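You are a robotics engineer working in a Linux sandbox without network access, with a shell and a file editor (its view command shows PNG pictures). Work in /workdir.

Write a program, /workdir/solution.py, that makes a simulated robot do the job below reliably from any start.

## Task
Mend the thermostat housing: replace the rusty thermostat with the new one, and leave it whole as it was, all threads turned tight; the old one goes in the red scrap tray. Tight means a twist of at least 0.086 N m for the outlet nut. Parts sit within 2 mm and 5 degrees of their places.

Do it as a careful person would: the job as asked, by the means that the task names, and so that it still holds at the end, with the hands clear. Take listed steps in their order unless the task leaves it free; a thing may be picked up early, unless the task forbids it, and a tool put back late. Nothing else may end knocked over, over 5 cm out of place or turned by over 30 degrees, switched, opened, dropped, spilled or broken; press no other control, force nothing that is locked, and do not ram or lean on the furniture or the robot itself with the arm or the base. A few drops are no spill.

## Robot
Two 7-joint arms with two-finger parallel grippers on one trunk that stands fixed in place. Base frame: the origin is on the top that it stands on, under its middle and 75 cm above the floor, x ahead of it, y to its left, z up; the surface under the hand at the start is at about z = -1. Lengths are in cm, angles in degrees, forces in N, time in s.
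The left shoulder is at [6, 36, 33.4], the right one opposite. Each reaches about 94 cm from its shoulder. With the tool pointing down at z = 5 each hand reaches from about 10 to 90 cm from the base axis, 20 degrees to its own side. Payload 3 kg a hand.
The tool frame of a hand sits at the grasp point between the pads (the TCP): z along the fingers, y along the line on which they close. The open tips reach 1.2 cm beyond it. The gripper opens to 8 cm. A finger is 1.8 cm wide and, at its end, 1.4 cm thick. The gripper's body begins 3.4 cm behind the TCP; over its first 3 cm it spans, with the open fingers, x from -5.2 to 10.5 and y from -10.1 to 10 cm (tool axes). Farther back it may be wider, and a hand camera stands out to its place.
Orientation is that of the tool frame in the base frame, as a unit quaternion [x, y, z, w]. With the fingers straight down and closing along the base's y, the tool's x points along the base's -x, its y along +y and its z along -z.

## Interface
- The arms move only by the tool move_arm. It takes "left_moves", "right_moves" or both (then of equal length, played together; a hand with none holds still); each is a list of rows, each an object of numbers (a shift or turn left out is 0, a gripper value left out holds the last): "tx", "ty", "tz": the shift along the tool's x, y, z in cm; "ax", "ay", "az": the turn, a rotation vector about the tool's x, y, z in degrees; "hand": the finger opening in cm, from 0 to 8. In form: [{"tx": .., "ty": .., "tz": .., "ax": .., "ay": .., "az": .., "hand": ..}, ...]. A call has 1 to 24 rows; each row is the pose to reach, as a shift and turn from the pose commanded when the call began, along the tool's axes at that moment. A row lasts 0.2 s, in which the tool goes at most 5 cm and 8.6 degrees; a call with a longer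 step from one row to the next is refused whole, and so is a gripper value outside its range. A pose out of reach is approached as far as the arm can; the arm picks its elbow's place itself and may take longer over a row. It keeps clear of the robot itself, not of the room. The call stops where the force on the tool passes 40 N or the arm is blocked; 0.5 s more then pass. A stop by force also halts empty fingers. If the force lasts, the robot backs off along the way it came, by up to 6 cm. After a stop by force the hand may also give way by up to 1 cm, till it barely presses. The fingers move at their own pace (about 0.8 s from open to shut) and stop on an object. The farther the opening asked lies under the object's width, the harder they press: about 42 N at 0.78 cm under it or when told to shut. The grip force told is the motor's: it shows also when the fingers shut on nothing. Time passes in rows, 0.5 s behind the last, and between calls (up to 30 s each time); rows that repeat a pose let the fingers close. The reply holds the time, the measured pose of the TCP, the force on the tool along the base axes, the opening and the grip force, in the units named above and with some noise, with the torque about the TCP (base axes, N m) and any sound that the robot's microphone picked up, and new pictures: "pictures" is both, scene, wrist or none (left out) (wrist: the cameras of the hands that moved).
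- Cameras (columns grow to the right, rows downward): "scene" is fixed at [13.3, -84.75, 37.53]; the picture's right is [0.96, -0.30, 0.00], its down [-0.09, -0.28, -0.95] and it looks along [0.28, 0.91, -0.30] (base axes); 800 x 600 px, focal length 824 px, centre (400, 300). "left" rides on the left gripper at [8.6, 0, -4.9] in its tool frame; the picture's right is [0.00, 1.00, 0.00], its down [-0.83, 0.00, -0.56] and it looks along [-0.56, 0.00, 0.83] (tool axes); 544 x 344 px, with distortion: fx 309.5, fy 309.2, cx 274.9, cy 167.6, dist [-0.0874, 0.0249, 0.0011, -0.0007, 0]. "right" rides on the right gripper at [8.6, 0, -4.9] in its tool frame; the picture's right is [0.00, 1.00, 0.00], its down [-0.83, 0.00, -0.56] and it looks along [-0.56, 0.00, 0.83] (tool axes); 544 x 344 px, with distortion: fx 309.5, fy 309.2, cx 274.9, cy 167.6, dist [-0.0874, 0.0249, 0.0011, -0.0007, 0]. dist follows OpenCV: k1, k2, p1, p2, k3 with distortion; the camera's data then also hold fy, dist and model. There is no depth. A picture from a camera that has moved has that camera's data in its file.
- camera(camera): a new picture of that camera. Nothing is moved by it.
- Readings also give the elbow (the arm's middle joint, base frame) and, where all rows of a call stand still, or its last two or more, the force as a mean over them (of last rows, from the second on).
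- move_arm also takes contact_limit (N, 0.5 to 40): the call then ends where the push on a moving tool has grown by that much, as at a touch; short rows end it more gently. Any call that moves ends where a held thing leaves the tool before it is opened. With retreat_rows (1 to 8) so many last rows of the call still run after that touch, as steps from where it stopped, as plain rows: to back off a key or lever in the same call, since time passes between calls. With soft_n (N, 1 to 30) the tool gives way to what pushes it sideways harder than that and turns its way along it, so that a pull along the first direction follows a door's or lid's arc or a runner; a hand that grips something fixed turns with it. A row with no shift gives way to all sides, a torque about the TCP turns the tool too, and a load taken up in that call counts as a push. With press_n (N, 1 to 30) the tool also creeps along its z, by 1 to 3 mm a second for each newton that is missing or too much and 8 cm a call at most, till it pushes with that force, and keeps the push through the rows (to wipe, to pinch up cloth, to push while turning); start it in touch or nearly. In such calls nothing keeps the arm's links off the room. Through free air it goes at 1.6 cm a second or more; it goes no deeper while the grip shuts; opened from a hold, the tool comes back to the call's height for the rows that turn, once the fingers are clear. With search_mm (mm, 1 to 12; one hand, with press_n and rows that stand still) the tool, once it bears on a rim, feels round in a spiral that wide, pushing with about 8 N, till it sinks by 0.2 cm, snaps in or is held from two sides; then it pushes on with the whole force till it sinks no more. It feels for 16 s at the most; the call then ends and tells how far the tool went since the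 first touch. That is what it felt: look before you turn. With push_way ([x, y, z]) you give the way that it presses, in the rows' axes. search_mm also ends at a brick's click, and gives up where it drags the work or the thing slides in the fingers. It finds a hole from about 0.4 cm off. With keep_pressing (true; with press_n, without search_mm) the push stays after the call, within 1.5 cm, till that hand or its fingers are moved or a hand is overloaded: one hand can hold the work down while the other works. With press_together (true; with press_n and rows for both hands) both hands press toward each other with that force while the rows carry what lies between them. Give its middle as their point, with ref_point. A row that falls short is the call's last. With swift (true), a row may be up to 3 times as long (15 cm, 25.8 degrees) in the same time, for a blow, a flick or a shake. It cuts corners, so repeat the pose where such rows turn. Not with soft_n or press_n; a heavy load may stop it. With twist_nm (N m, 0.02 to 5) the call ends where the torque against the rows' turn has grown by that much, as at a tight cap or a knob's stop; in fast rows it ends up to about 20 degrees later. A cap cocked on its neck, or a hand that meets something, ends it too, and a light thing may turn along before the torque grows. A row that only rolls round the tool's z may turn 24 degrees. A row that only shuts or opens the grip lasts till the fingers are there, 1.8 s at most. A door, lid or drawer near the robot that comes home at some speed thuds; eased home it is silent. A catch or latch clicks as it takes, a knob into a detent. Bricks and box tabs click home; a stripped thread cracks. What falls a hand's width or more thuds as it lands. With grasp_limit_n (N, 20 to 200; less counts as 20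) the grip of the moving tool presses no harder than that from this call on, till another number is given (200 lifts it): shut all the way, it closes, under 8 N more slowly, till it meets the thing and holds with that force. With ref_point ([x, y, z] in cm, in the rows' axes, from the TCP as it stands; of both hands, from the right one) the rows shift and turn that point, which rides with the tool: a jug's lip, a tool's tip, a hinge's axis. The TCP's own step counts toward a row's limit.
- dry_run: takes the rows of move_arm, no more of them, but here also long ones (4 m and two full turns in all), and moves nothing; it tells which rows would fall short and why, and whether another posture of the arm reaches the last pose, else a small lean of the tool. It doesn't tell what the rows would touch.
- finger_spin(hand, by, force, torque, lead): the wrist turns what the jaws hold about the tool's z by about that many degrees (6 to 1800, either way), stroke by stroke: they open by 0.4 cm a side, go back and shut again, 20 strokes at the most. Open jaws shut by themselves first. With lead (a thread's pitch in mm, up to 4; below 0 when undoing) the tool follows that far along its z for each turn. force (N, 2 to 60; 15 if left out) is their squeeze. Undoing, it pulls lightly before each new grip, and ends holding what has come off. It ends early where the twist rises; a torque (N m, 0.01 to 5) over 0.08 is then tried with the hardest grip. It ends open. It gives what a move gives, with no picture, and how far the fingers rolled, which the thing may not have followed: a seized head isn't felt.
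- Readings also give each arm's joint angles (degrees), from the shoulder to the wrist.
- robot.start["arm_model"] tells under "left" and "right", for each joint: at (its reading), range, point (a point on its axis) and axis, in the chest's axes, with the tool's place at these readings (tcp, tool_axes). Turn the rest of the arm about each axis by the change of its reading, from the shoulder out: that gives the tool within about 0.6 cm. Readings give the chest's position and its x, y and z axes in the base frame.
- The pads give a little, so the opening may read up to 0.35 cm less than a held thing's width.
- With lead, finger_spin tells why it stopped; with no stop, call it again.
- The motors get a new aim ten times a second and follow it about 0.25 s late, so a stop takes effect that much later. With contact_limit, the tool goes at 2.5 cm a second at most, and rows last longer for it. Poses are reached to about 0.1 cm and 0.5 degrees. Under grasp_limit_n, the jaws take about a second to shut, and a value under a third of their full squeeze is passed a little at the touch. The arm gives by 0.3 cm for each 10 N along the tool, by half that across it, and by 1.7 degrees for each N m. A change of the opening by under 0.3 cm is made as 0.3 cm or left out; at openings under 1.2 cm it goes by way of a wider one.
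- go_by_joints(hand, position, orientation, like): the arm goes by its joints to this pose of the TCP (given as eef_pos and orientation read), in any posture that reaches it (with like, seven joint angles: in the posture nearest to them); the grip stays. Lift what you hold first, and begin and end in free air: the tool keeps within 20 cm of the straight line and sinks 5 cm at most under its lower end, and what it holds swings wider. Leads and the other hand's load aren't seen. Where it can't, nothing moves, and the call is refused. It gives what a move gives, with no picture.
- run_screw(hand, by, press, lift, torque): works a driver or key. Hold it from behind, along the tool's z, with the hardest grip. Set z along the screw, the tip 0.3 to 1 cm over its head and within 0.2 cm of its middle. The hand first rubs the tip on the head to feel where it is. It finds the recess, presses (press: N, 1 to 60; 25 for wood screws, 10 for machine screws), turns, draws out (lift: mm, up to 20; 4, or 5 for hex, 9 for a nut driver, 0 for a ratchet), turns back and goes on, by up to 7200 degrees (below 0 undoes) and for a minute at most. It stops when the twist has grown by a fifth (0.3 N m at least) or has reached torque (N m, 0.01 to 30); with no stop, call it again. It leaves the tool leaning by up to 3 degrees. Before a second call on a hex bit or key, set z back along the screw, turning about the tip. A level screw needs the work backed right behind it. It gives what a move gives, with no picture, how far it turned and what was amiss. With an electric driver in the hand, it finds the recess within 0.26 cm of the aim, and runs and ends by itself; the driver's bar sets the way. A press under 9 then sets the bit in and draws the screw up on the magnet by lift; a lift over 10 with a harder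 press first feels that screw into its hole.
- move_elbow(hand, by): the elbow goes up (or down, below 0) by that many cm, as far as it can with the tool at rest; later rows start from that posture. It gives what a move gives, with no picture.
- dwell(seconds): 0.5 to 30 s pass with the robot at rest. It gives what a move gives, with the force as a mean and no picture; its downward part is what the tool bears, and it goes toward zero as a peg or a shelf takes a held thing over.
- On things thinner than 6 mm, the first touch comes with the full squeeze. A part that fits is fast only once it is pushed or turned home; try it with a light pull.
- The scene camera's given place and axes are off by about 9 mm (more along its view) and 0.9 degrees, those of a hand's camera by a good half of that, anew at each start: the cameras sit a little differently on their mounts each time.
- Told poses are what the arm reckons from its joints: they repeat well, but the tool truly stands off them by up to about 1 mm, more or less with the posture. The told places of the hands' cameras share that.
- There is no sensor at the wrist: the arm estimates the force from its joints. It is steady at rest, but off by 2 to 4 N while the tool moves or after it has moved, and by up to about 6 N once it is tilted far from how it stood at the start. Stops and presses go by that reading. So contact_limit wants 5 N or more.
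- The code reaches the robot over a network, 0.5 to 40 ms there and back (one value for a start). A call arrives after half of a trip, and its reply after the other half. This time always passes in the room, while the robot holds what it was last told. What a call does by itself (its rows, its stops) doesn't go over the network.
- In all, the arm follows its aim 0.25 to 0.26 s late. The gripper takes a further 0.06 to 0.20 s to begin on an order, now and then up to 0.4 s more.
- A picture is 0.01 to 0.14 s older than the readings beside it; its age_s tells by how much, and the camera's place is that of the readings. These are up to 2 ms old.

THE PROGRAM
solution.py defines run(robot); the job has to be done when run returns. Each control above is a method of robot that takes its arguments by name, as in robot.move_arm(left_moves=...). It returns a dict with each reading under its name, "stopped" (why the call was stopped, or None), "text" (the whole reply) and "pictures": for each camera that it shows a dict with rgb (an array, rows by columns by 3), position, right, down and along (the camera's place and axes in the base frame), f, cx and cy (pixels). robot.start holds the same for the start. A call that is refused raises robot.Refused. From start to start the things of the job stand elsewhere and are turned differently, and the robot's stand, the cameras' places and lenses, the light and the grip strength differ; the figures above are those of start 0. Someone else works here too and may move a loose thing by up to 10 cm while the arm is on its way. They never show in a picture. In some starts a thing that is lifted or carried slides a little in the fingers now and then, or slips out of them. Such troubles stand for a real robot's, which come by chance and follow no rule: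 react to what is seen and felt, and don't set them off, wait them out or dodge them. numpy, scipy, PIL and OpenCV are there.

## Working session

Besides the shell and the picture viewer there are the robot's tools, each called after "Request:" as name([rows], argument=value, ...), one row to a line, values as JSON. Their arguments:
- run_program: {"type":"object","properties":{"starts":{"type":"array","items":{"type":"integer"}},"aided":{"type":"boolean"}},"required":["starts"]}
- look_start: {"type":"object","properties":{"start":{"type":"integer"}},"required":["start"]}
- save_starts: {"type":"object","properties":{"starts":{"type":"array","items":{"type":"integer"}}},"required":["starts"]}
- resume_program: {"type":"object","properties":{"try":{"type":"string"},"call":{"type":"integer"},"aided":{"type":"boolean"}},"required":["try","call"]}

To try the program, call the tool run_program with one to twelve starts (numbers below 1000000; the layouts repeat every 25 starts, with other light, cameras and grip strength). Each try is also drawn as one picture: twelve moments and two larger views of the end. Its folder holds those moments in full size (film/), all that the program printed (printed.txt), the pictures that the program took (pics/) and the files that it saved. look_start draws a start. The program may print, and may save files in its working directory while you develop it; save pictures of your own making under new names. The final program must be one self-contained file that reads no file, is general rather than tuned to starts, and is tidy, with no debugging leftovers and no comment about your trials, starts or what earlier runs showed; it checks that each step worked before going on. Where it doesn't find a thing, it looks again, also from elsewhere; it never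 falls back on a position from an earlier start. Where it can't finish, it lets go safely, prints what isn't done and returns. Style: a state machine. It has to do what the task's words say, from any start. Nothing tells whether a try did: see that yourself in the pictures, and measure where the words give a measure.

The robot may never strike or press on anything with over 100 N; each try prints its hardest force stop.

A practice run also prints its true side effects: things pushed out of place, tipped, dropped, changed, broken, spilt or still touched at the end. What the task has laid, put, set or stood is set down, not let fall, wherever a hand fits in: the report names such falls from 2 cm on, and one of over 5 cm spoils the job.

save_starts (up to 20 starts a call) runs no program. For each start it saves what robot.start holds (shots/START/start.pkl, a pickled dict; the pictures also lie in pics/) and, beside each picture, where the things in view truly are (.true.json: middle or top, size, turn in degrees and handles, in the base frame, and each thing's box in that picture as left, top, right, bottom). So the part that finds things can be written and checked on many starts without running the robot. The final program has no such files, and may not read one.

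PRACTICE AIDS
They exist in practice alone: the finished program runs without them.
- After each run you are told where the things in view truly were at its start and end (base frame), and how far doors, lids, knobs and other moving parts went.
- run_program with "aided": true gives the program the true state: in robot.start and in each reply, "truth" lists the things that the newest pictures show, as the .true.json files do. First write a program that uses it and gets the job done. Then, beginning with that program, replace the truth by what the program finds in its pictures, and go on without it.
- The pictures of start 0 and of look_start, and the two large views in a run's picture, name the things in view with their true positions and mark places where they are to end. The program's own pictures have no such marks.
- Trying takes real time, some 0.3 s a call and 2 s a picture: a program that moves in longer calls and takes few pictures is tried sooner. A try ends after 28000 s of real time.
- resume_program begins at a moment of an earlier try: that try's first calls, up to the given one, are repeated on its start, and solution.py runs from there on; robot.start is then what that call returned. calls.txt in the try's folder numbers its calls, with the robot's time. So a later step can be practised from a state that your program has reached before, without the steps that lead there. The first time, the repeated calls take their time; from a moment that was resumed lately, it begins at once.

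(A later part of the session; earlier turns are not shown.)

View /workdir/view/seat.png

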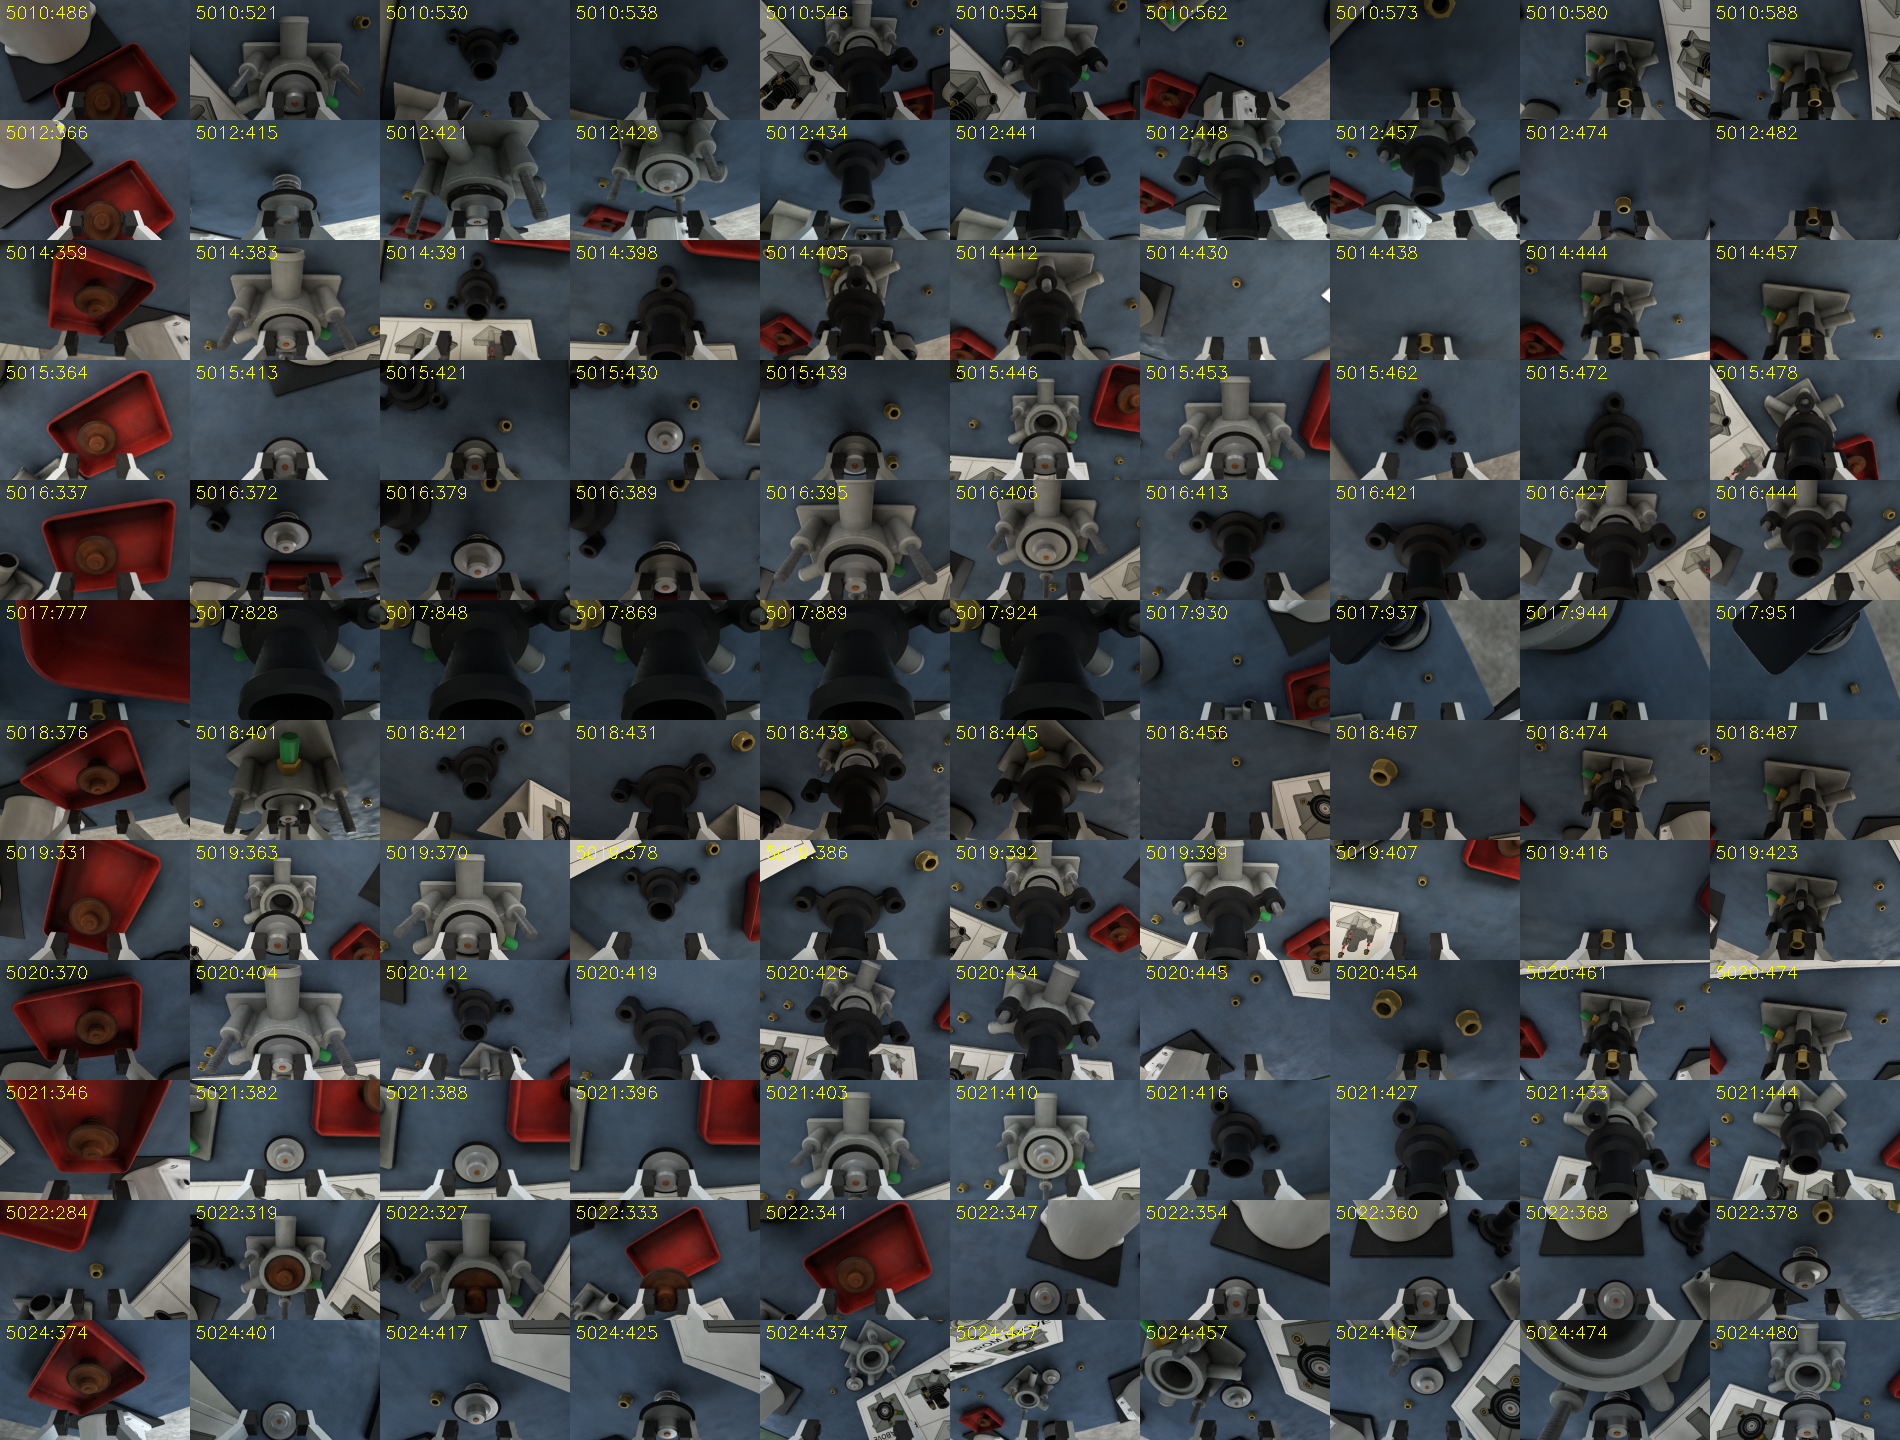

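```bash
cd /workdir && export OMP_NUM_THREADS=1 OPENBLAS_NUM_THREADS=1; ls runs/070_start5022/pics/*.png | awk -F/ '{print $NF}' | awk -F_ '$1+0>378 && $1+0<440' | tr '\n' ' '; echo; ls runs/070_start5017/pics/*.png | awk -F/ '{print $NF}' | awk -F_ '$1+0>380 && $1+0<600' | tr '\n' ' '; echo; cat runs/070_start5017/printed.txt; ls runs/070_start5018/film; cat mont.py; sed -n 1,146p src/c_arm.py
```

```text
392_left.png 394_left.png 399_left.png 401_left.png 405_left.png 409_left.png 417_left.png 419_left.png 424_left.png 426_left.png 431_left.png 433_left.png 438_left.png 
382_right.png 384_right.png 389_right.png 391_right.png 395_right.png 397_right.png 402_right.png 403_right.png 409_right.png 411_right.png 419_right.png 421_right.png 425_right.png 427_right.png 432_right.png 437_right.png 439_right.png 476_left.png 481_left.png 486_left.png 490_left.png 492_left.png 499_left.png 501_left.png 505_left.png 508_left.png 513_left.png 517_left.png 521_left.png 523_left.png 529_left.png 531_left.png 536_left.png 543_left.png 548_left.png 554_left.png 559_left.png 564_left.png 569_left.png 573_left.png 575_left.png 580_left.png 582_left.png 586_left.png 588_left.png 593_left.png 598_left.png 
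UNDO_NUT: the right arm stopped: stopped in row 23 (right hand): the held thing left the tool; the commanded pose is now the measured one
RECOVER: the nut has slipped out of the fingers
REMOVE_OUTLET: the right arm stopped: stopped in row 12 (right hand): the held thing left the tool; the commanded pose is now the measured one
RECOVER: the outlet has slipped out of the fingers
FIT_NEW: the right arm stopped: stopped in row 1 (right hand): the force on the tool passed its limit at 63 N (the readings are from after the stop); the commanded pose is now the measured one
FIT_OUTLET: the left arm stopped: stopped in row 6 (left hand): the held thing left the tool; the commanded pose is now the measured one
RECOVER: the outlet has slipped out of the fingers
FIT_NUT: the right arm stopped: stopped in row 4 (right hand): the held thing left the tool; the commanded pose is now the measured one
RECOVER: the nut has slipped out of the fingers
STAND_UP: the nut was put down askew
Done. Twists of the nuts: 0.17 N m, 0.24 N m, 0.30 N m
00_0s.png
01_36s.png
02_84s.png
03_138s.png
04_229s.png
05_329s.png
06_520s.png
07_715s.png
08_886s.png
09_1042s.png
10_1281s.png
11_1436s.png
import sys,cv2,numpy as np
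def mont(files,out,cols=3,w=640,labels=None):
    ims=[]
    for i,f in enumerate(files):
        im=cv2.imread(f) if isinstance(f,str) else f
        h=int(im.shape[0]*w/im.shape[1])
        im=cv2.resize(im,(w,h),interpolation=cv2.INTER_AREA if w<im.shape[1] else cv2.INTER_CUBIC)
        cv2.putText(im,str(labels[i] if labels else (f[-28:] if isinstance(f,str) else i)),(5,18),0,0.55,(0,255,255),1)
        ims.append(im)
    H=max(i.shape[0] for i in ims)
    ims=[np.pad(i,((0,H-i.shape[0]),(0,0),(0,0))) for i in ims]
    while len(ims)%cols: ims.append(np.zeros_like(ims[0]))
    cv2.imwrite(out,np.vstack([np.hstack(ims[i:i+cols]) for i in range(0,len(ims),cols)]))
if __name__=='__main__':
    mont(sys.argv[4:],sys.argv[1],int(sys.argv[2]),int(sys.argv[3]))


# ---------------------------------------------------------------- driving one arm

class Trouble(Exception):
    """A step did not work."""


class OutOfReach(Trouble):
    """No hand gets to where a step needs it."""


class Bump(Trouble):
    """An arm has met something."""


def raised(pose, by):
    return np.add(pose, (0, 0, by, 0, 0))


def turned(pose, by):
    return np.add(pose, (0, 0, 0, by, 0))


def subdivide(path, step, turn):
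    """The poses after the first one along a path, no more than step and turn apart."""
    poses = []
    for a, b in zip(path[:-1], path[1:]):
        change = np.subtract(b, a)
        count = max(np.linalg.norm(change[:3]) / step, np.linalg.norm(change[3:]) / turn)
        poses += list(np.linspace(a, b, 1 + max(1, int(np.ceil(count - 1e-6))))[1:])
    return poses


class Arm:
    """One arm: its newest readings and the pose it was last told to take."""

    def __init__(self, robot, side):
        self.robot, self.side, self.sign = robot, side, SIDES[side]
        self.mount, self.calibrated, self.table_colour = np.zeros(6), False, None
        self.read(robot.start)
        self.adopt()

    def read(self, reply):
        self.reply = reply
        self.position = np.array(reply[self.side + '_eef_pos'])
        self.axes = Rotation.from_quat(reply[self.side + '_orientation']).as_matrix()
        self.frame = np.vstack([np.column_stack([self.axes, self.position]), (0, 0, 0, 1)])
        self.joints = np.array(reply[self.side + '_joint angles'])
        self.gap = reply[self.side + '_finger_gap']
        self.force = np.array(reply[self.side + '_wrist_force'])
        self.twist = reply[self.side + '_ft_torque'][2]
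        return reply['stopped']

    def stands_at(self, pose, distance, angle):
        miss = Rotation.from_matrix(self.axes.T @ tool_axes(pose)).magnitude()
        return np.linalg.norm(self.position - pose[:3]) < distance and np.degrees(miss) < angle

    def adopt(self):
        """Go on from where the tool stands."""
        self.aim = self.position, self.axes
        self.pose = pose_of(self.frame)

    def rows(self, poses):
        position, axes = self.aim
        rows, before = [], np.zeros(3)
        for pose in poses:
            turn = Rotation.from_matrix(axes.T @ tool_axes(pose)).as_rotvec(degrees=True)
            long_way = turn * (1 - 360 / max(np.linalg.norm(turn), 1e-9))
            before = min(turn, long_way, key=lambda option: np.linalg.norm(option - before))
            values = [*(axes.T @ (pose[:3] - position)), *before]
            rows.append(dict(zip(('tx', 'ty', 'tz', 'ax', 'ay', 'az'), (round(float(v), 4) for v in values))))
        return rows

    def play(self, poses, openings=None, **options):
        """Go through the poses, a row each. Returns why the arm stopped, or None."""
        for first in range(0, len(poses), 24):
            part = np.array(poses[first:first + 24])
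            rows = self.rows(part)
            for row, opening in zip(rows, (openings or [])[first:]):
                row['hand'] = float(opening)
            stopped = self.read(self.robot.move_arm(**{self.side + '_moves': rows}, **options))
            if not stopped and not self.stands_at(part[-1], 1.5, 4.0):
                stopped = 'fell short'
            if stopped:
                self.adopt()
                return stopped
            self.pose = part[-1]
            self.aim = self.pose[:3], tool_axes(self.pose)
        return None

    def go(self, *path, opening=None, step=3.0, turn=7.5, **options):
        """Go along a path by so many cm and degrees a row. Returns why the arm stopped, or None."""
        path = np.array([self.pose, *path])
        path[1:, 3] -= 360 * np.round((path[1, 3] - path[0, 3]) / 360)
        poses = subdivide(path, step, turn)
        return self.play(poses, None if opening is None else [opening] * len(poses), **options)

    def move(self, *path, **options):
        """Go along a path on which nothing is expected to stop the tool."""
        self.complain(self.go(*path, **options))

    def strive(self, pose, **options):
        """Go toward a pose as far as the arm reaches."""
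        stopped = self.go(pose, **options)
        if stopped and 'force' in stopped:
            self.complain(stopped)

    def complain(self, stopped):
        if stopped:
            raise (Bump if 'force' in stopped else Trouble)(f'the {self.side} arm stopped: {stopped}')

    def lower(self, pose, step=0.5):
        """Go down to a pose slowly, ready to stop at a touch."""
        self.move(pose, step=step, contact_limit=14)

    def settle(self, pose, tolerance):
        """Go to a pose in free air and take out what the tool misses it by."""
        self.move(pose, step=1.0)
        for _ in range(8):
            miss = self.position - pose[:3]
            if np.linalg.norm(miss * (1, 1, 0.4)) < tolerance and self.stands_at(pose, 1.0, 0.6):
                break
            self.aim = self.aim[0] + 0.6 * miss, self.aim[1] if self.stands_at(pose, 1.0, 0.6) else self.axes
            self.move(pose)

    def jaws(self, opening, limit=200):
        self.move(self.pose, opening=opening, grasp_limit_n=limit)
        return self.gap

    def reaches(self, path):
        try:
            reply = self.robot.dry_run(**{self.side + '_moves': self.rows(path)})
        except self.robot.Refused:
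            return False
        return 'fall short' not in reply['text']

    def take_posture(self, joints):
        """Go to these joint angles through free air, in stages if they are far off."""
        for stage in np.linspace(self.joints, joints, 2 + int(abs(joints - self.joints)[:6].max() / 110))[1:]:
            tool = link_frames(stage, self.side)[7]
            stopped = self.read(self.robot.go_by_joints(
                hand=self.side, position=tool[:3, 3].tolist(), like=stage.tolist(),
                orientation=Rotation.from_matrix(tool[:3, :3]).as_quat().tolist()))
            self.adopt()
            self.complain(stopped)
```

```bash
cd /workdir && cat src/h_hand.py
```

```text
# ---------------------------------------------------------------- handling things

TIGHT_TWIST, WRENCH_SQUEEZE, WRENCH_PRESS = 0.086, 28, 0.45
# A nut is turned with the fingertips this much higher than it is carried, clear of its flange.
TURNING_RISE = 0.22
# The angles at which a tightening stroke pauses; it sweeps through those at which a nut comes to bear.
RUN_DOWN = (30, 20, -10, -20, -30)
# Where a part that does not go in is tried next, in steps of the play of its fit.
PECKS = np.vstack([np.zeros((2, 2)), heading(np.arange(6) * 60), 1.8 * heading(np.arange(10) * 36)])
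# How far the tool may be tilted where it reaches down between the studs.
SUNK_TILT = 15
PARKING_YAWS = range(0, 360, 60)
# How a part may have moved in the jaws: its slide along the fingers as a share of its radius, and its swivel.
SLIPS = [(0, 0), (0.09, 0), (0.18, 0), (0, -12), (0, 12), (0, -24), (0, 24), (0.18, -12), (0.18, 12)]
# The tilts of the tool with which a fallen part is stood up; close over the table only the middle ones are possible.
ROCKING = np.array([-40, -28, -22, -12, 0, 15, 30, 38, 45, 52, 60])
# A part that is let go at a greater lean than this stays lying.
TIPPING = 50

# Where a part is to go: frames to choose from and their prices, the thing that is to bear it,
# how far the tool may be tilted there, and how far it has to turn to both sides.
Goal = namedtuple('Goal', 'frames prices host tilt sweep', defaults=[0.0, None, 90, 0.0])


def swept(pose, sweep):
    """The task of taking a pose and turning by the sweep to both sides."""
    return [pose, turned(pose, -sweep), turned(pose, sweep)] if sweep else [pose]


def tip_reach(slant):
    """How far the fingertips reach beyond the TCP along a way that slants from them."""
    return abs(heading(slant)) @ (1.2, 0.9)


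def grasp_pose(part, frame, yaw, tilt=0.0):
    """The pose that grasps a part in a frame: a wide one by its top if the hand is on that side, else by its foot."""
    yaw = bearing(frame[:, 0]) + yaw
    slant = wrap(tilt - np.degrees(np.arctan2(frame[:2, 2] @ heading(yaw), frame[2, 2])))
    height = part.grip.tips + tip_reach(slant) if part.wide and abs(slant) < 90 else part.grip.foot
    x, y, z = carried(frame, (*part.grip.beside, height))
    floor = carried(frame, part.corners)[:, 2].min()
    return np.array([x, y, max(z, floor + 0.3 + tip_reach(tilt)), yaw, tilt])


def spin_nut(arm, flats):
    """Turn the nut between the open jaws by so many flats (above 0: undo), in strokes of 30 degrees to each side."""
    poses, openings, middle, way = [], [], arm.pose, np.sign(flats)
    for _ in range(abs(flats)):
        poses += [turned(middle, way * angle) for angle in (10, -10, -30)]
        for angle in (-30, -10, 10, 30, 30):
            poses.append(turned(raised(middle, way * PITCH * (angle + 30) / 360), way * angle))
        openings += [NUT_SLACK] * 3 + [NUT_PINCH] * 4 + [NUT_SLACK]
        middle = raised(middle, way * PITCH / 6)
    stopped = arm.play(poses + [turned(middle, way * 15), middle], openings, grasp_limit_n=200)
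    if stopped:
        raise Trouble(f'the nut cannot be turned: {stopped}')


def felt_twist(arm):
    """The mean torque over a few small turns in the tightening direction; each move shifts the single readings."""
    readings = []
    for _ in range(8):
        arm.move(turned(arm.pose, -1))
        readings.append(arm.twist)
    return np.mean(readings)


def wrench_nut(arm, angles):
    """One firm stroke through the angles that also holds the housing down. Returns the twist if the nut sticks fast.

    A nut that sticks pries the jaws apart, so their squeeze limits the twist. It is read against that of open jaws.
    """
    middle, twist, first, last = arm.pose, None, angles[0], angles[-1]
    arm.move(turned(middle, first), opening=NUT_SLACK, turn=20)
    narrowest = arm.jaws(0, WRENCH_SQUEEZE)
    if narrowest < NUT_PINCH:
        raise Trouble('there is no nut between the jaws')
    arm.move(raised(arm.pose, -WRENCH_PRESS), step=0.06)
    for change in np.diff(angles):
        arm.move(turned(arm.pose, change), turn=20)
        narrowest = min(narrowest, arm.gap)
        if last < first and arm.gap > narrowest + 0.05:
            twist = felt_twist(arm)
            break
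    arm.move(raised(arm.pose, WRENCH_PRESS), opening=NUT_SLACK, step=0.12)
    if twist is None:
        arm.move(raised(middle, PITCH * (last - first) / 360), turn=20)
        return None
    arm.move(turned(middle, 8), turn=20)
    return twist - felt_twist(arm)


class Fitter(Bench):
    """Picks things up and puts them down."""

    def look(self, arm=None):
        picture = super().look(arm)
        if self.held:
            self.check_hold(picture)
        return picture

    def check_hold(self, picture):
        """See that the part is still in the jaws, and whether it has slid or swivelled there."""
        arm, part = self.arm, self.held
        if arm.gap < part.grip.width - 0.35:
            self.layings = 0
            raise self.lose(part, 'has slipped out of the fingers')
        expected = part.frame
        freedom = (0.3, 0.1, 0.3, 1, 8, 3) if part.wide else (0, 0, 0.3, 0, 0, 0)
        for slide, swivel in SLIPS if part.wide else SLIPS[:1]:
            part.frame = arm.frame @ nudge([0, 0, slide * part.radius, 0, np.radians(swivel), 0]) @ self.hold
            share = align([picture], part, self.things, freedom, arm.pose[3], reaches=(16, 10, 6, 4, 3, 2))
            if share > (0.7 if slide or swivel else 0.5):
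                if np.linalg.norm(carried(part.frame - expected, part.corners), axis=1).max() > 0.12:
                    self.hold = np.linalg.inv(arm.frame) @ part.frame
                break
        part.frame = arm.frame @ self.hold

    def reach(self, part, grips, extra, sweep=0.0, limit=HOPELESS):
        """Put the open jaws round a part, in the easiest of the grips (yaw, tilt)."""
        host = self.host(part)
        opening = part.grip.opening + 0.7 * (host.lean > 15)
        for _ in range(5):
            tasks = [swept(grasp_pose(part, self.frame(part), *grip), sweep) for grip in grips]
            self.hemmed_in.discard(host)
            try:
                index = self.approach(tasks, opening, host, extra, limit)
            except OutOfReach:
                self.hemmed_in.add(host)
                self.layings = 0
                raise
            above = carried(self.frame(part), part.corners)[:, 2].max() - tasks[index][0][2] + 1.8
            if not self.arm.calibrated:
                self.calibrate(host)
            elif self.find(host):
                self.arm.lower(raised(grasp_pose(part, self.frame(part), *grips[index]), above))
                if self.find(host):
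                    pose = grasp_pose(part, self.frame(part), *grips[index])
                    self.arm.settle(raised(pose, above), 0.08)
                    self.arm.lower(pose, step=0.3)
                    self.arm.settle(pose, 0.06)
                    return
        raise self.lose(host, 'does not stay in one place')

    def grasp(self, part):
        """Shut the jaws on a part, which draws it to their middle, and see where along the pads it lies."""
        arm = self.arm
        excess = arm.jaws(0) - part.grip.width
        if not -0.3 < excess < (0.3 if self.stands(self.host(part)) else 1.0):
            raise self.lose(part, 'is not in the jaws as it should be')
        self.detach(part)
        del self.balks[part]
        self.origins = [frame_at(part.place, arm.pose[3])] if self.stands(part) else []
        spin = (bearing(part.frame[:3, :3].T @ arm.axes[:, 1]) - 90) * part.alike_all_round
        hold = np.linalg.inv(arm.frame) @ part.frame @ frame_at(0, spin)
        if part.wide:
            hold[:3, :3] = Rotation.align_vectors(hold[:3, 2] * (1, 0, 1), hold[:3, 2])[0].as_matrix() @ hold[:3, :3]
        hold[1, 3] = -hold[1, 2] * part.corners[:, 2].max() / 2
        part.frame = arm.frame @ hold
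        if align([self.look()], part, self.things, (0.2, 0, 0, 0, 0, 0), arm.pose[3]) > 0.7:
            hold = np.linalg.inv(arm.frame) @ part.frame
        self.held, self.hold = part, hold

    def lift(self, part):
        """Take the part between the jaws and draw it gently out of what it sits in."""
        self.grasp(part)
        self.arm.move(raised(self.arm.pose, 4.0 if part.wide and not self.stands(part) else 1.0), step=0.6)
        self.look()

    def carrying_pose(self, frame):
        """The tool pose that brings the held part into a frame."""
        return pose_of(frame @ np.linalg.inv(self.hold))

    def onward(self, part, goal):
        """What it costs to bring a part to a goal: by arm, by yaw and tilt of the grip, and by frame."""
        yaws = [0] if part.alike_all_round or not goal.host else part.grip.yaws
        tilts = np.array(part.grip.tilts)
        allowed = abs(tilts) <= goal.tilt
        tasks = np.array([swept(grasp_pose(part, frame, yaw, tilt), goal.sweep)
                          for yaw, tilt, frame in product(yaws, tilts[allowed], goal.frames)])
        costs = np.full((2, len(yaws), len(tilts), len(goal.frames)), HOPELESS)
        rated = [self.rate(arm, tasks, part.grip.opening, goal.host or part)[0] for arm in self.arms]
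        costs[:, :, allowed] = np.reshape(rated, costs[:, :, allowed].shape)
        return costs + goal.prices + abs(tilts[:, None]) / (2 if goal.tilt < 90 else 5)

    def fetch(self, part, goal, bearable=HOPELESS):
        """Pick a part up in a grip that also gets it to a goal, unless that adds more to the cost than is bearable."""
        grips = np.array(list(product(part.grip.yaws, part.grip.tilts)))
        sunk = carried(self.frame(part), part.corners)[:, 2].max() < self.host(part).top - 0.5
        costs = np.array([np.resize(cost, len(grips)) for cost in self.onward(part, goal).min(3)])
        costs += HOPELESS * sunk * (abs(grips[:, 1]) > SUNK_TILT)
        self.reach(part, grips, lambda arm: costs[self.arms.index(arm)], limit=min(costs.min() + bearable, HOPELESS))
        self.lift(part)

    def parking(self, part, near, spread=3.5):
        """Frames in which a part can stand on the table: where it was taken from, and apart from everything."""
        places = self.free_places(part, 1.0 + 2.0 / part.radius, near, 28, spread + 0.7 * part.radius)
        frames = self.origins * (part is self.held) + [frame_at(*option) for option in product(places, PARKING_YAWS)]
        if not frames:
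            raise Trouble(f'there is no room for the {part.name}')
        return frames

    def stopover(self, part, goal):
        """Places on the table, priced by what it costs to take a part from there to a goal."""
        frames = self.parking(part, HUB)
        costs = self.onward(part, Goal(frames)) + self.onward(part, goal).min((1, 3), keepdims=True)
        prices = costs.min((0, 1, 2)).reshape(-1, len(PARKING_YAWS)).min(1)
        return Goal(frames, prices.repeat(len(PARKING_YAWS)))

    def shift(self, part, goal):
        """Take a part and stand it on the table."""
        self.fetch(part, goal)
        self.set_down(goal)

    def bring(self, part, goal):
        """Take a part in a grip that gets it to a goal, by way of the table if that is easier."""
        try:
            self.fetch(part, goal, AWKWARD)
        except OutOfReach:
            stopover = self.stopover(part, goal)
            with suppress(OutOfReach):
                self.fetch(part, stopover)
            if self.held:
                self.set_down(stopover)
            self.fetch(part, goal)

    def pick_up_fallen(self, part):
        """Pick a fallen part up with the tool tilted its way, so that it stands once the tool is tilted back.

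        The more often it has only been laid down again, the more that counts against an easy grip.
        """
        grips = list(product(bearing(part.frame[:, 2]) - part.yaw + np.arange(0, 360, 22.5), ROCKING))
        x, y, z = (part.frame[:3, 2] @ tool_axes([grasp_pose(part, part.frame, *grip) for grip in grips])).T
        slants, skews = np.degrees(np.arctan2(x, -z)), np.degrees(np.arctan2(abs(y), np.hypot(x, z)))
        costs = abs(slants - np.clip(slants, -22, 45)) / 2 + abs(slants) / 10 + skews / 2
        if part.wide:
            from_top_only = part.lean < 120 and not any(part.grip.beside)
            costs += HOPELESS * ((skews > 25) | from_top_only & (abs(slants) > 88))
        self.reach(part, grips, lambda arm: (costs - costs.min()) * min(1 + self.layings, 3))
        self.lift(part)

    def pick_up_anyhow(self, part):
        """Pick a fallen part up whichever way the jaws fit round it, best by its two ends, to lay it down elsewhere."""
        yaws, tilts = np.array(list(product(range(0, 360, 10), ROCKING[1:-1]))).T
        grips = np.column_stack([bearing(part.frame[:, 2]) - part.yaw + yaws, tilts])
        self.reach(part, grips, lambda arm: abs(wrap(yaws - 90, 180)) / 2 + abs(tilts) / 10)
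        self.arm.jaws(0)
        self.detach(part)
        self.held, self.hold, self.origins = part, np.linalg.inv(self.arm.frame) @ part.frame, []
        self.arm.move(raised(self.arm.pose, 1.0), step=0.3)
        self.look()

    def hover(self, host, seats, height, sweep=0.0):
        """Bring the held part to a height over one of the seats on a host, best the first. Returns that seat."""
        for _ in range(4):
            tasks = [swept(self.carrying_pose(host.frame @ seat), sweep) for seat in seats]
            seat = seats[self.approach(tasks, None, host, lambda arm: 4.0 * (np.arange(len(seats)) > 0))]
            if self.find(host):
                self.arm.move(raised(self.carrying_pose(host.frame @ seat), height), step=1.0)
                if self.find(host):
                    return seat
        raise Trouble(f'the {host.name} does not stay in one place')

    def sinks_to(self, pose):
        """Lower the held part a little beyond a pose. Returns whether nothing held it up before that."""
        self.arm.go(raised(pose, -0.12), step=0.1)
        return self.arm.position[2] < pose[2] + 0.18

    def lower(self, frame):
        """Lower the held part the last bit, till it stands in a frame."""
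        if not any(self.sinks_to(self.carrying_pose(frame)) for _ in range(2)):
            if self.arm.position[2] > self.carrying_pose(frame)[2] + 0.5:
                raise Trouble(f'the {self.held.name} does not come down')

    def let_go(self, frame, host=None):
        """The held part now stands in a frame, by itself or relative to a host."""
        part, self.held = self.held, None
        if host:
            host.bear({**host.parts, part: frame})
        else:
            part.frame = frame
            self.things.append(part)

    def release(self, frame, host=None):
        arm, opening = self.arm, self.held.grip.opening
        self.let_go(frame, host)
        arm.move(raised(arm.pose, 0.1))
        arm.jaws(opening)
        arm.move(raised(arm.pose, 3.5), step=1.0)

    def set_down(self, goal):
        """Put the held part on the table, in the easiest of a goal's frames."""
        part, tasks = self.held, [[self.carrying_pose(frame)] for frame in goal.frames]
        frame = goal.frames[self.approach(tasks, part.grip.opening, extra=lambda arm: goal.prices)]
        self.check_bare(frame[:3, 3], self.look())
        self.arm.lower(raised(self.carrying_pose(frame), 0.6))
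        self.look()
        self.lower(frame)
        self.release(frame)
        self.layings = 0 if self.stands(part) else self.layings + 1
        if self.layings:
            raise self.lose(part, 'was put down askew')
        self.find(part)

    def check_bare(self, place, picture):
        """See that nothing unknown stands where the held part is to go."""
        for thing in self.things:
            picture.hide_thing(thing)
        picture.clear = cv2.erode(picture.clear, np.ones((15, 15)))
        cells = self.cells()
        taken = (plan_view([picture], cells, ['table'])[0] < 0.05) & self.bare
        if np.sum(taken & (np.linalg.norm(cells - place, axis=2) < self.held.radius + 2)) > self.held.radius:
            self.bare, self.origins = self.bare & ~taken, []
            raise Trouble(f'something stands where the {self.held.name} was to go')

    def stance(self, tilt):
        """The frame of the held part over the origin, with the tool at a tilt and as low as a table lets it come."""
        frame = np.eye(4)
        frame[:3] = tool_axes((0, 0, 0, 0, tilt)) @ self.hold[:3]
        lowest = min(carried(frame, self.held.corners)[:, 2].min(), -0.15 - tip_reach(tilt))
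        frame[:3, 3] = 0, 0, frame[2, 3] - lowest
        return frame

    def park(self):
        """Put the held part on a free piece of the table: upright, or else lying so that it can be stood up next."""
        part, slant = self.held, self.carrying_pose(np.eye(4))[4]
        tilts = [slant] if abs(slant) < 20 else [np.clip(slant, ROCKING[0], ROCKING[-1]), -22, 15, 45]
        places = self.parking(part, (self.arm.position + HUB) / 2, 3.5 if abs(slant) < 20 else 5.0)
        frames = np.concatenate([places @ self.stance(tilt) for tilt in tilts])
        leans = np.degrees(np.arccos(np.clip(frames[:, 2, 2], -1, 1)))
        prices, lying = np.interp(leans, (0, TIPPING, 100, 180), (0, TIPPING, TIPPING, 170)), leans > TIPPING
        if lying.any():
            regrips = [[(*frame[:2, 3], self.table + 2, bearing(frame[:, 2]), 40)] for frame in frames[lying]]
            prices[lying] += np.interp(self.rate(self.arm, np.array(regrips))[0], (0, 60, 230), (0, 30, 45))
        try:
            self.set_down(Goal(frames, prices - prices.min()))
        except OutOfReach:
            self.set_down(Goal(frames, prices / 5))

    def insert(self, host, seats, depth, play, sweep=0.0):
        """Push the held part home into one of the seats on a host. Returns that seat."""
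        seat = self.hover(host, seats, depth + 0.4, sweep)
        for peck in PECKS:
            pose = self.carrying_pose(host.frame @ seat) + (*play * peck, 0, 0, 0)
            self.arm.settle(raised(pose, depth + 0.15), play / 3)
            if all(self.sinks_to(raised(pose, height)) for height in (depth - 0.5, 0) if height >= 0):
                self.look()
                return seat
            self.arm.move(raised(pose, depth + 0.4), step=0.4)
            if not self.find(host):
                break
        raise Trouble(f'the {self.held.name} does not go into its place')

    def sits(self, part, picture):
        """Whether a picture shows a part where it belongs on its host."""
        host = self.host(part)
        if not self.sees(host, picture):
            return False
        part.frame = seat = self.frame(part)
        hiding = [Thing(other.name, other.solids, self.frame(other)) for other in host.parts if other is not part]
        share = align([picture], part, hiding, (0.3, 0.3, 0.3, 4, 4, 4) if part.wide else (0, 0, 0.3, 0, 0, 4))
        off = np.linalg.norm(carried(part.frame - seat, part.corners.mean(0)))
        return share > 0.4 and off < 0.2 and part.lean < 3.5

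    def finds_seated(self, part, host, seat):
        """Whether a part that was lost over its seat on a host has dropped into it, as two close views must show."""
        last, place = part.frame, carried(host.frame, seat[:3, 3])
        if np.linalg.norm((place - part.place)[:2]) > 4:
            return False
        host.bear({**host.parts, part: seat})
        try:
            seated = sum(self.sits(part, picture) for picture in self.close_views(part, place)) >= 2
        finally:
            self.detach(part)
            part.frame = last
        if seated:
            self.lost.remove(part)
            host.bear({**host.parts, part: seat})
        return seated

    def is_threaded(self, host):
        """Whether the gripped nut is on its thread: it resists a short pull, or a longer one tips its host."""
        arm = self.arm
        pose, bearing_down = arm.pose, arm.force[2]
        arm.move(raised(pose, 0.35), step=0.12)
        threaded = bearing_down - arm.force[2] > 3.5
        if not threaded:
            arm.move(raised(pose, 1.0), step=0.2)
            tipped = Thing(host.name, host.solids, host.frame)
            align([self.look()], tipped, self.around(host), (0.3, 0.3, 0.5, 5, 5, 3), reaches=(24, 16, 10, 6, 4, 3))
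            threaded = carried(tipped.frame, within(host.frame, pose[:3]))[2] > pose[2] + 0.4
        arm.move(pose, step=0.12)
        return threaded

    def kept_still(self, host):
        """Whether a host has not turned along with a nut. If it has, it is to be put back in the end."""
        before = host.frame
        still = self.sees(host, self.look()) and angle_between(before, host.frame) < 8
        if not still:
            self.homes.setdefault(host, before)
        return still

    def note_turn(self, nut, flats):
        host = self.host(nut)
        frame = host.parts[nut].copy()
        frame[2, 3] = max(frame[2, 3] + flats * PITCH / 6, NUT_SEAT)
        host.bear({**host.parts, nut: frame})
        if not self.kept_still(host):
            raise Trouble(f'the {host.name} turns along with a nut')

    def screw(self, nut, flats):
        """Run the nut between the open jaws up (above 0) or down its stud."""
        for count in np.diff(np.linspace(0, flats, 2 + abs(flats) // 12).round().astype(int)):
            spin_nut(self.arm, count)
            self.note_turn(nut, count)

    def tighten(self, nut):
        """Turn the nut between the open jaws down firmly till it is tight. Returns the twist that it has borne."""
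        beginnings = []
        for _ in range(27):
            twist = wrench_nut(self.arm, range(beginnings.pop(), -40, -10) if beginnings else RUN_DOWN)
            self.note_turn(nut, -1)
            if twist is not None and twist > 1.25 * TIGHT_TWIST:
                return twist
            if twist is not None:
                # The jaws may have shut on the nut's corners, where they have no purchase.
                beginnings = beginnings or [30, -10, 10]
        raise Trouble('a nut does not get tight')

    def free_hand(self):
        """Put down what the hand holds, or let go of what it touches, and lift it clear."""
        arm = self.arm
        arm.strive(arm.pose, opening=0 if self.held else min(arm.gap + 0.7, 8), grasp_limit_n=200)
        if self.held:
            self.look()
            self.park()
        else:
            arm.strive(raised(arm.pose, np.clip(HUB[2] - arm.pose[2], 0, 4)), step=1.0)

    def lay_down(self):
        """Lower what the hand still holds onto whatever is under it, and let go."""
        if self.held:
            self.arm.go(raised(self.arm.pose, self.table - self.arm.pose[2]), step=0.5, contact_limit=8)
            self.release(self.arm.frame @ self.hold)
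```

```bash
cd /workdir && cmp solution.py runs/070_start5017/solution.py && echo "solution.py = version run in 070"; export OMP_NUM_THREADS=1 OPENBLAS_NUM_THREADS=1; P=runs/070_start5022/pics; Q=runs/070_start5017/pics; python mont.py view/m.png 4 480 $P/399_left.png $P/401_left.png $P/405_left.png $P/409_left.png $Q/419_right.png $Q/421_right.png $Q/425_right.png $Q/427_right.png $Q/432_right.png $Q/437_right.png $Q/439_right.png $Q/476_left.png; sed -n 425,480p runs/070_start5017/calls.txt | tr '\n' ';'
```

```text
solution.py = version run in 070
425 762.4 s dry_run;426 763.1 s move_arm;427 768.3 s move_arm;428 769.0 s move_arm;429 769.0 s camera;430 769.2 s dry_run;431 769.9 s move_arm;432 772.9 s move_arm;433 773.6 s move_arm;434 773.7 s camera;435 773.8 s dry_run;436 774.6 s move_arm;437 777.5 s move_arm;438 778.2 s move_arm;439 778.3 s camera;440 778.8 s dry_run;441 779.6 s move_arm;442 780.9 s move_arm;443 781.0 s camera;444 782.0 s move_arm;445 782.0 s camera;446 782.8 s move_arm;447 783.5 s move_arm;448 784.3 s move_arm;449 785.8 s move_arm;450 786.6 s move_arm;451 787.7 s move_arm;452 787.8 s camera;453 788.8 s move_arm;454 788.8 s camera;455 789.0 s dry_run;456 790.6 s move_arm;457 794.3 s move_arm;458 794.3 s camera;459 796.4 s move_arm;460 796.4 s camera;461 797.3 s move_arm;462 798.0 s move_arm;463 798.8 s move_arm;464 800.9 s move_arm;465 801.0 s camera;466 801.8 s move_arm;467 803.2 s move_arm;468 804.5 s move_arm;469 804.5 s camera;470 805.2 s dry_run;471 805.9 s move_arm;472 808.9 s move_arm;473 808.9 s camera;474 810.9 s move_arm;475 811.0 s camera;476 811.8 s move_arm;477 812.5 s move_arm;478 815.1 s move_arm;479 815.8 s move_arm;480 817.0 s move_arm;
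```

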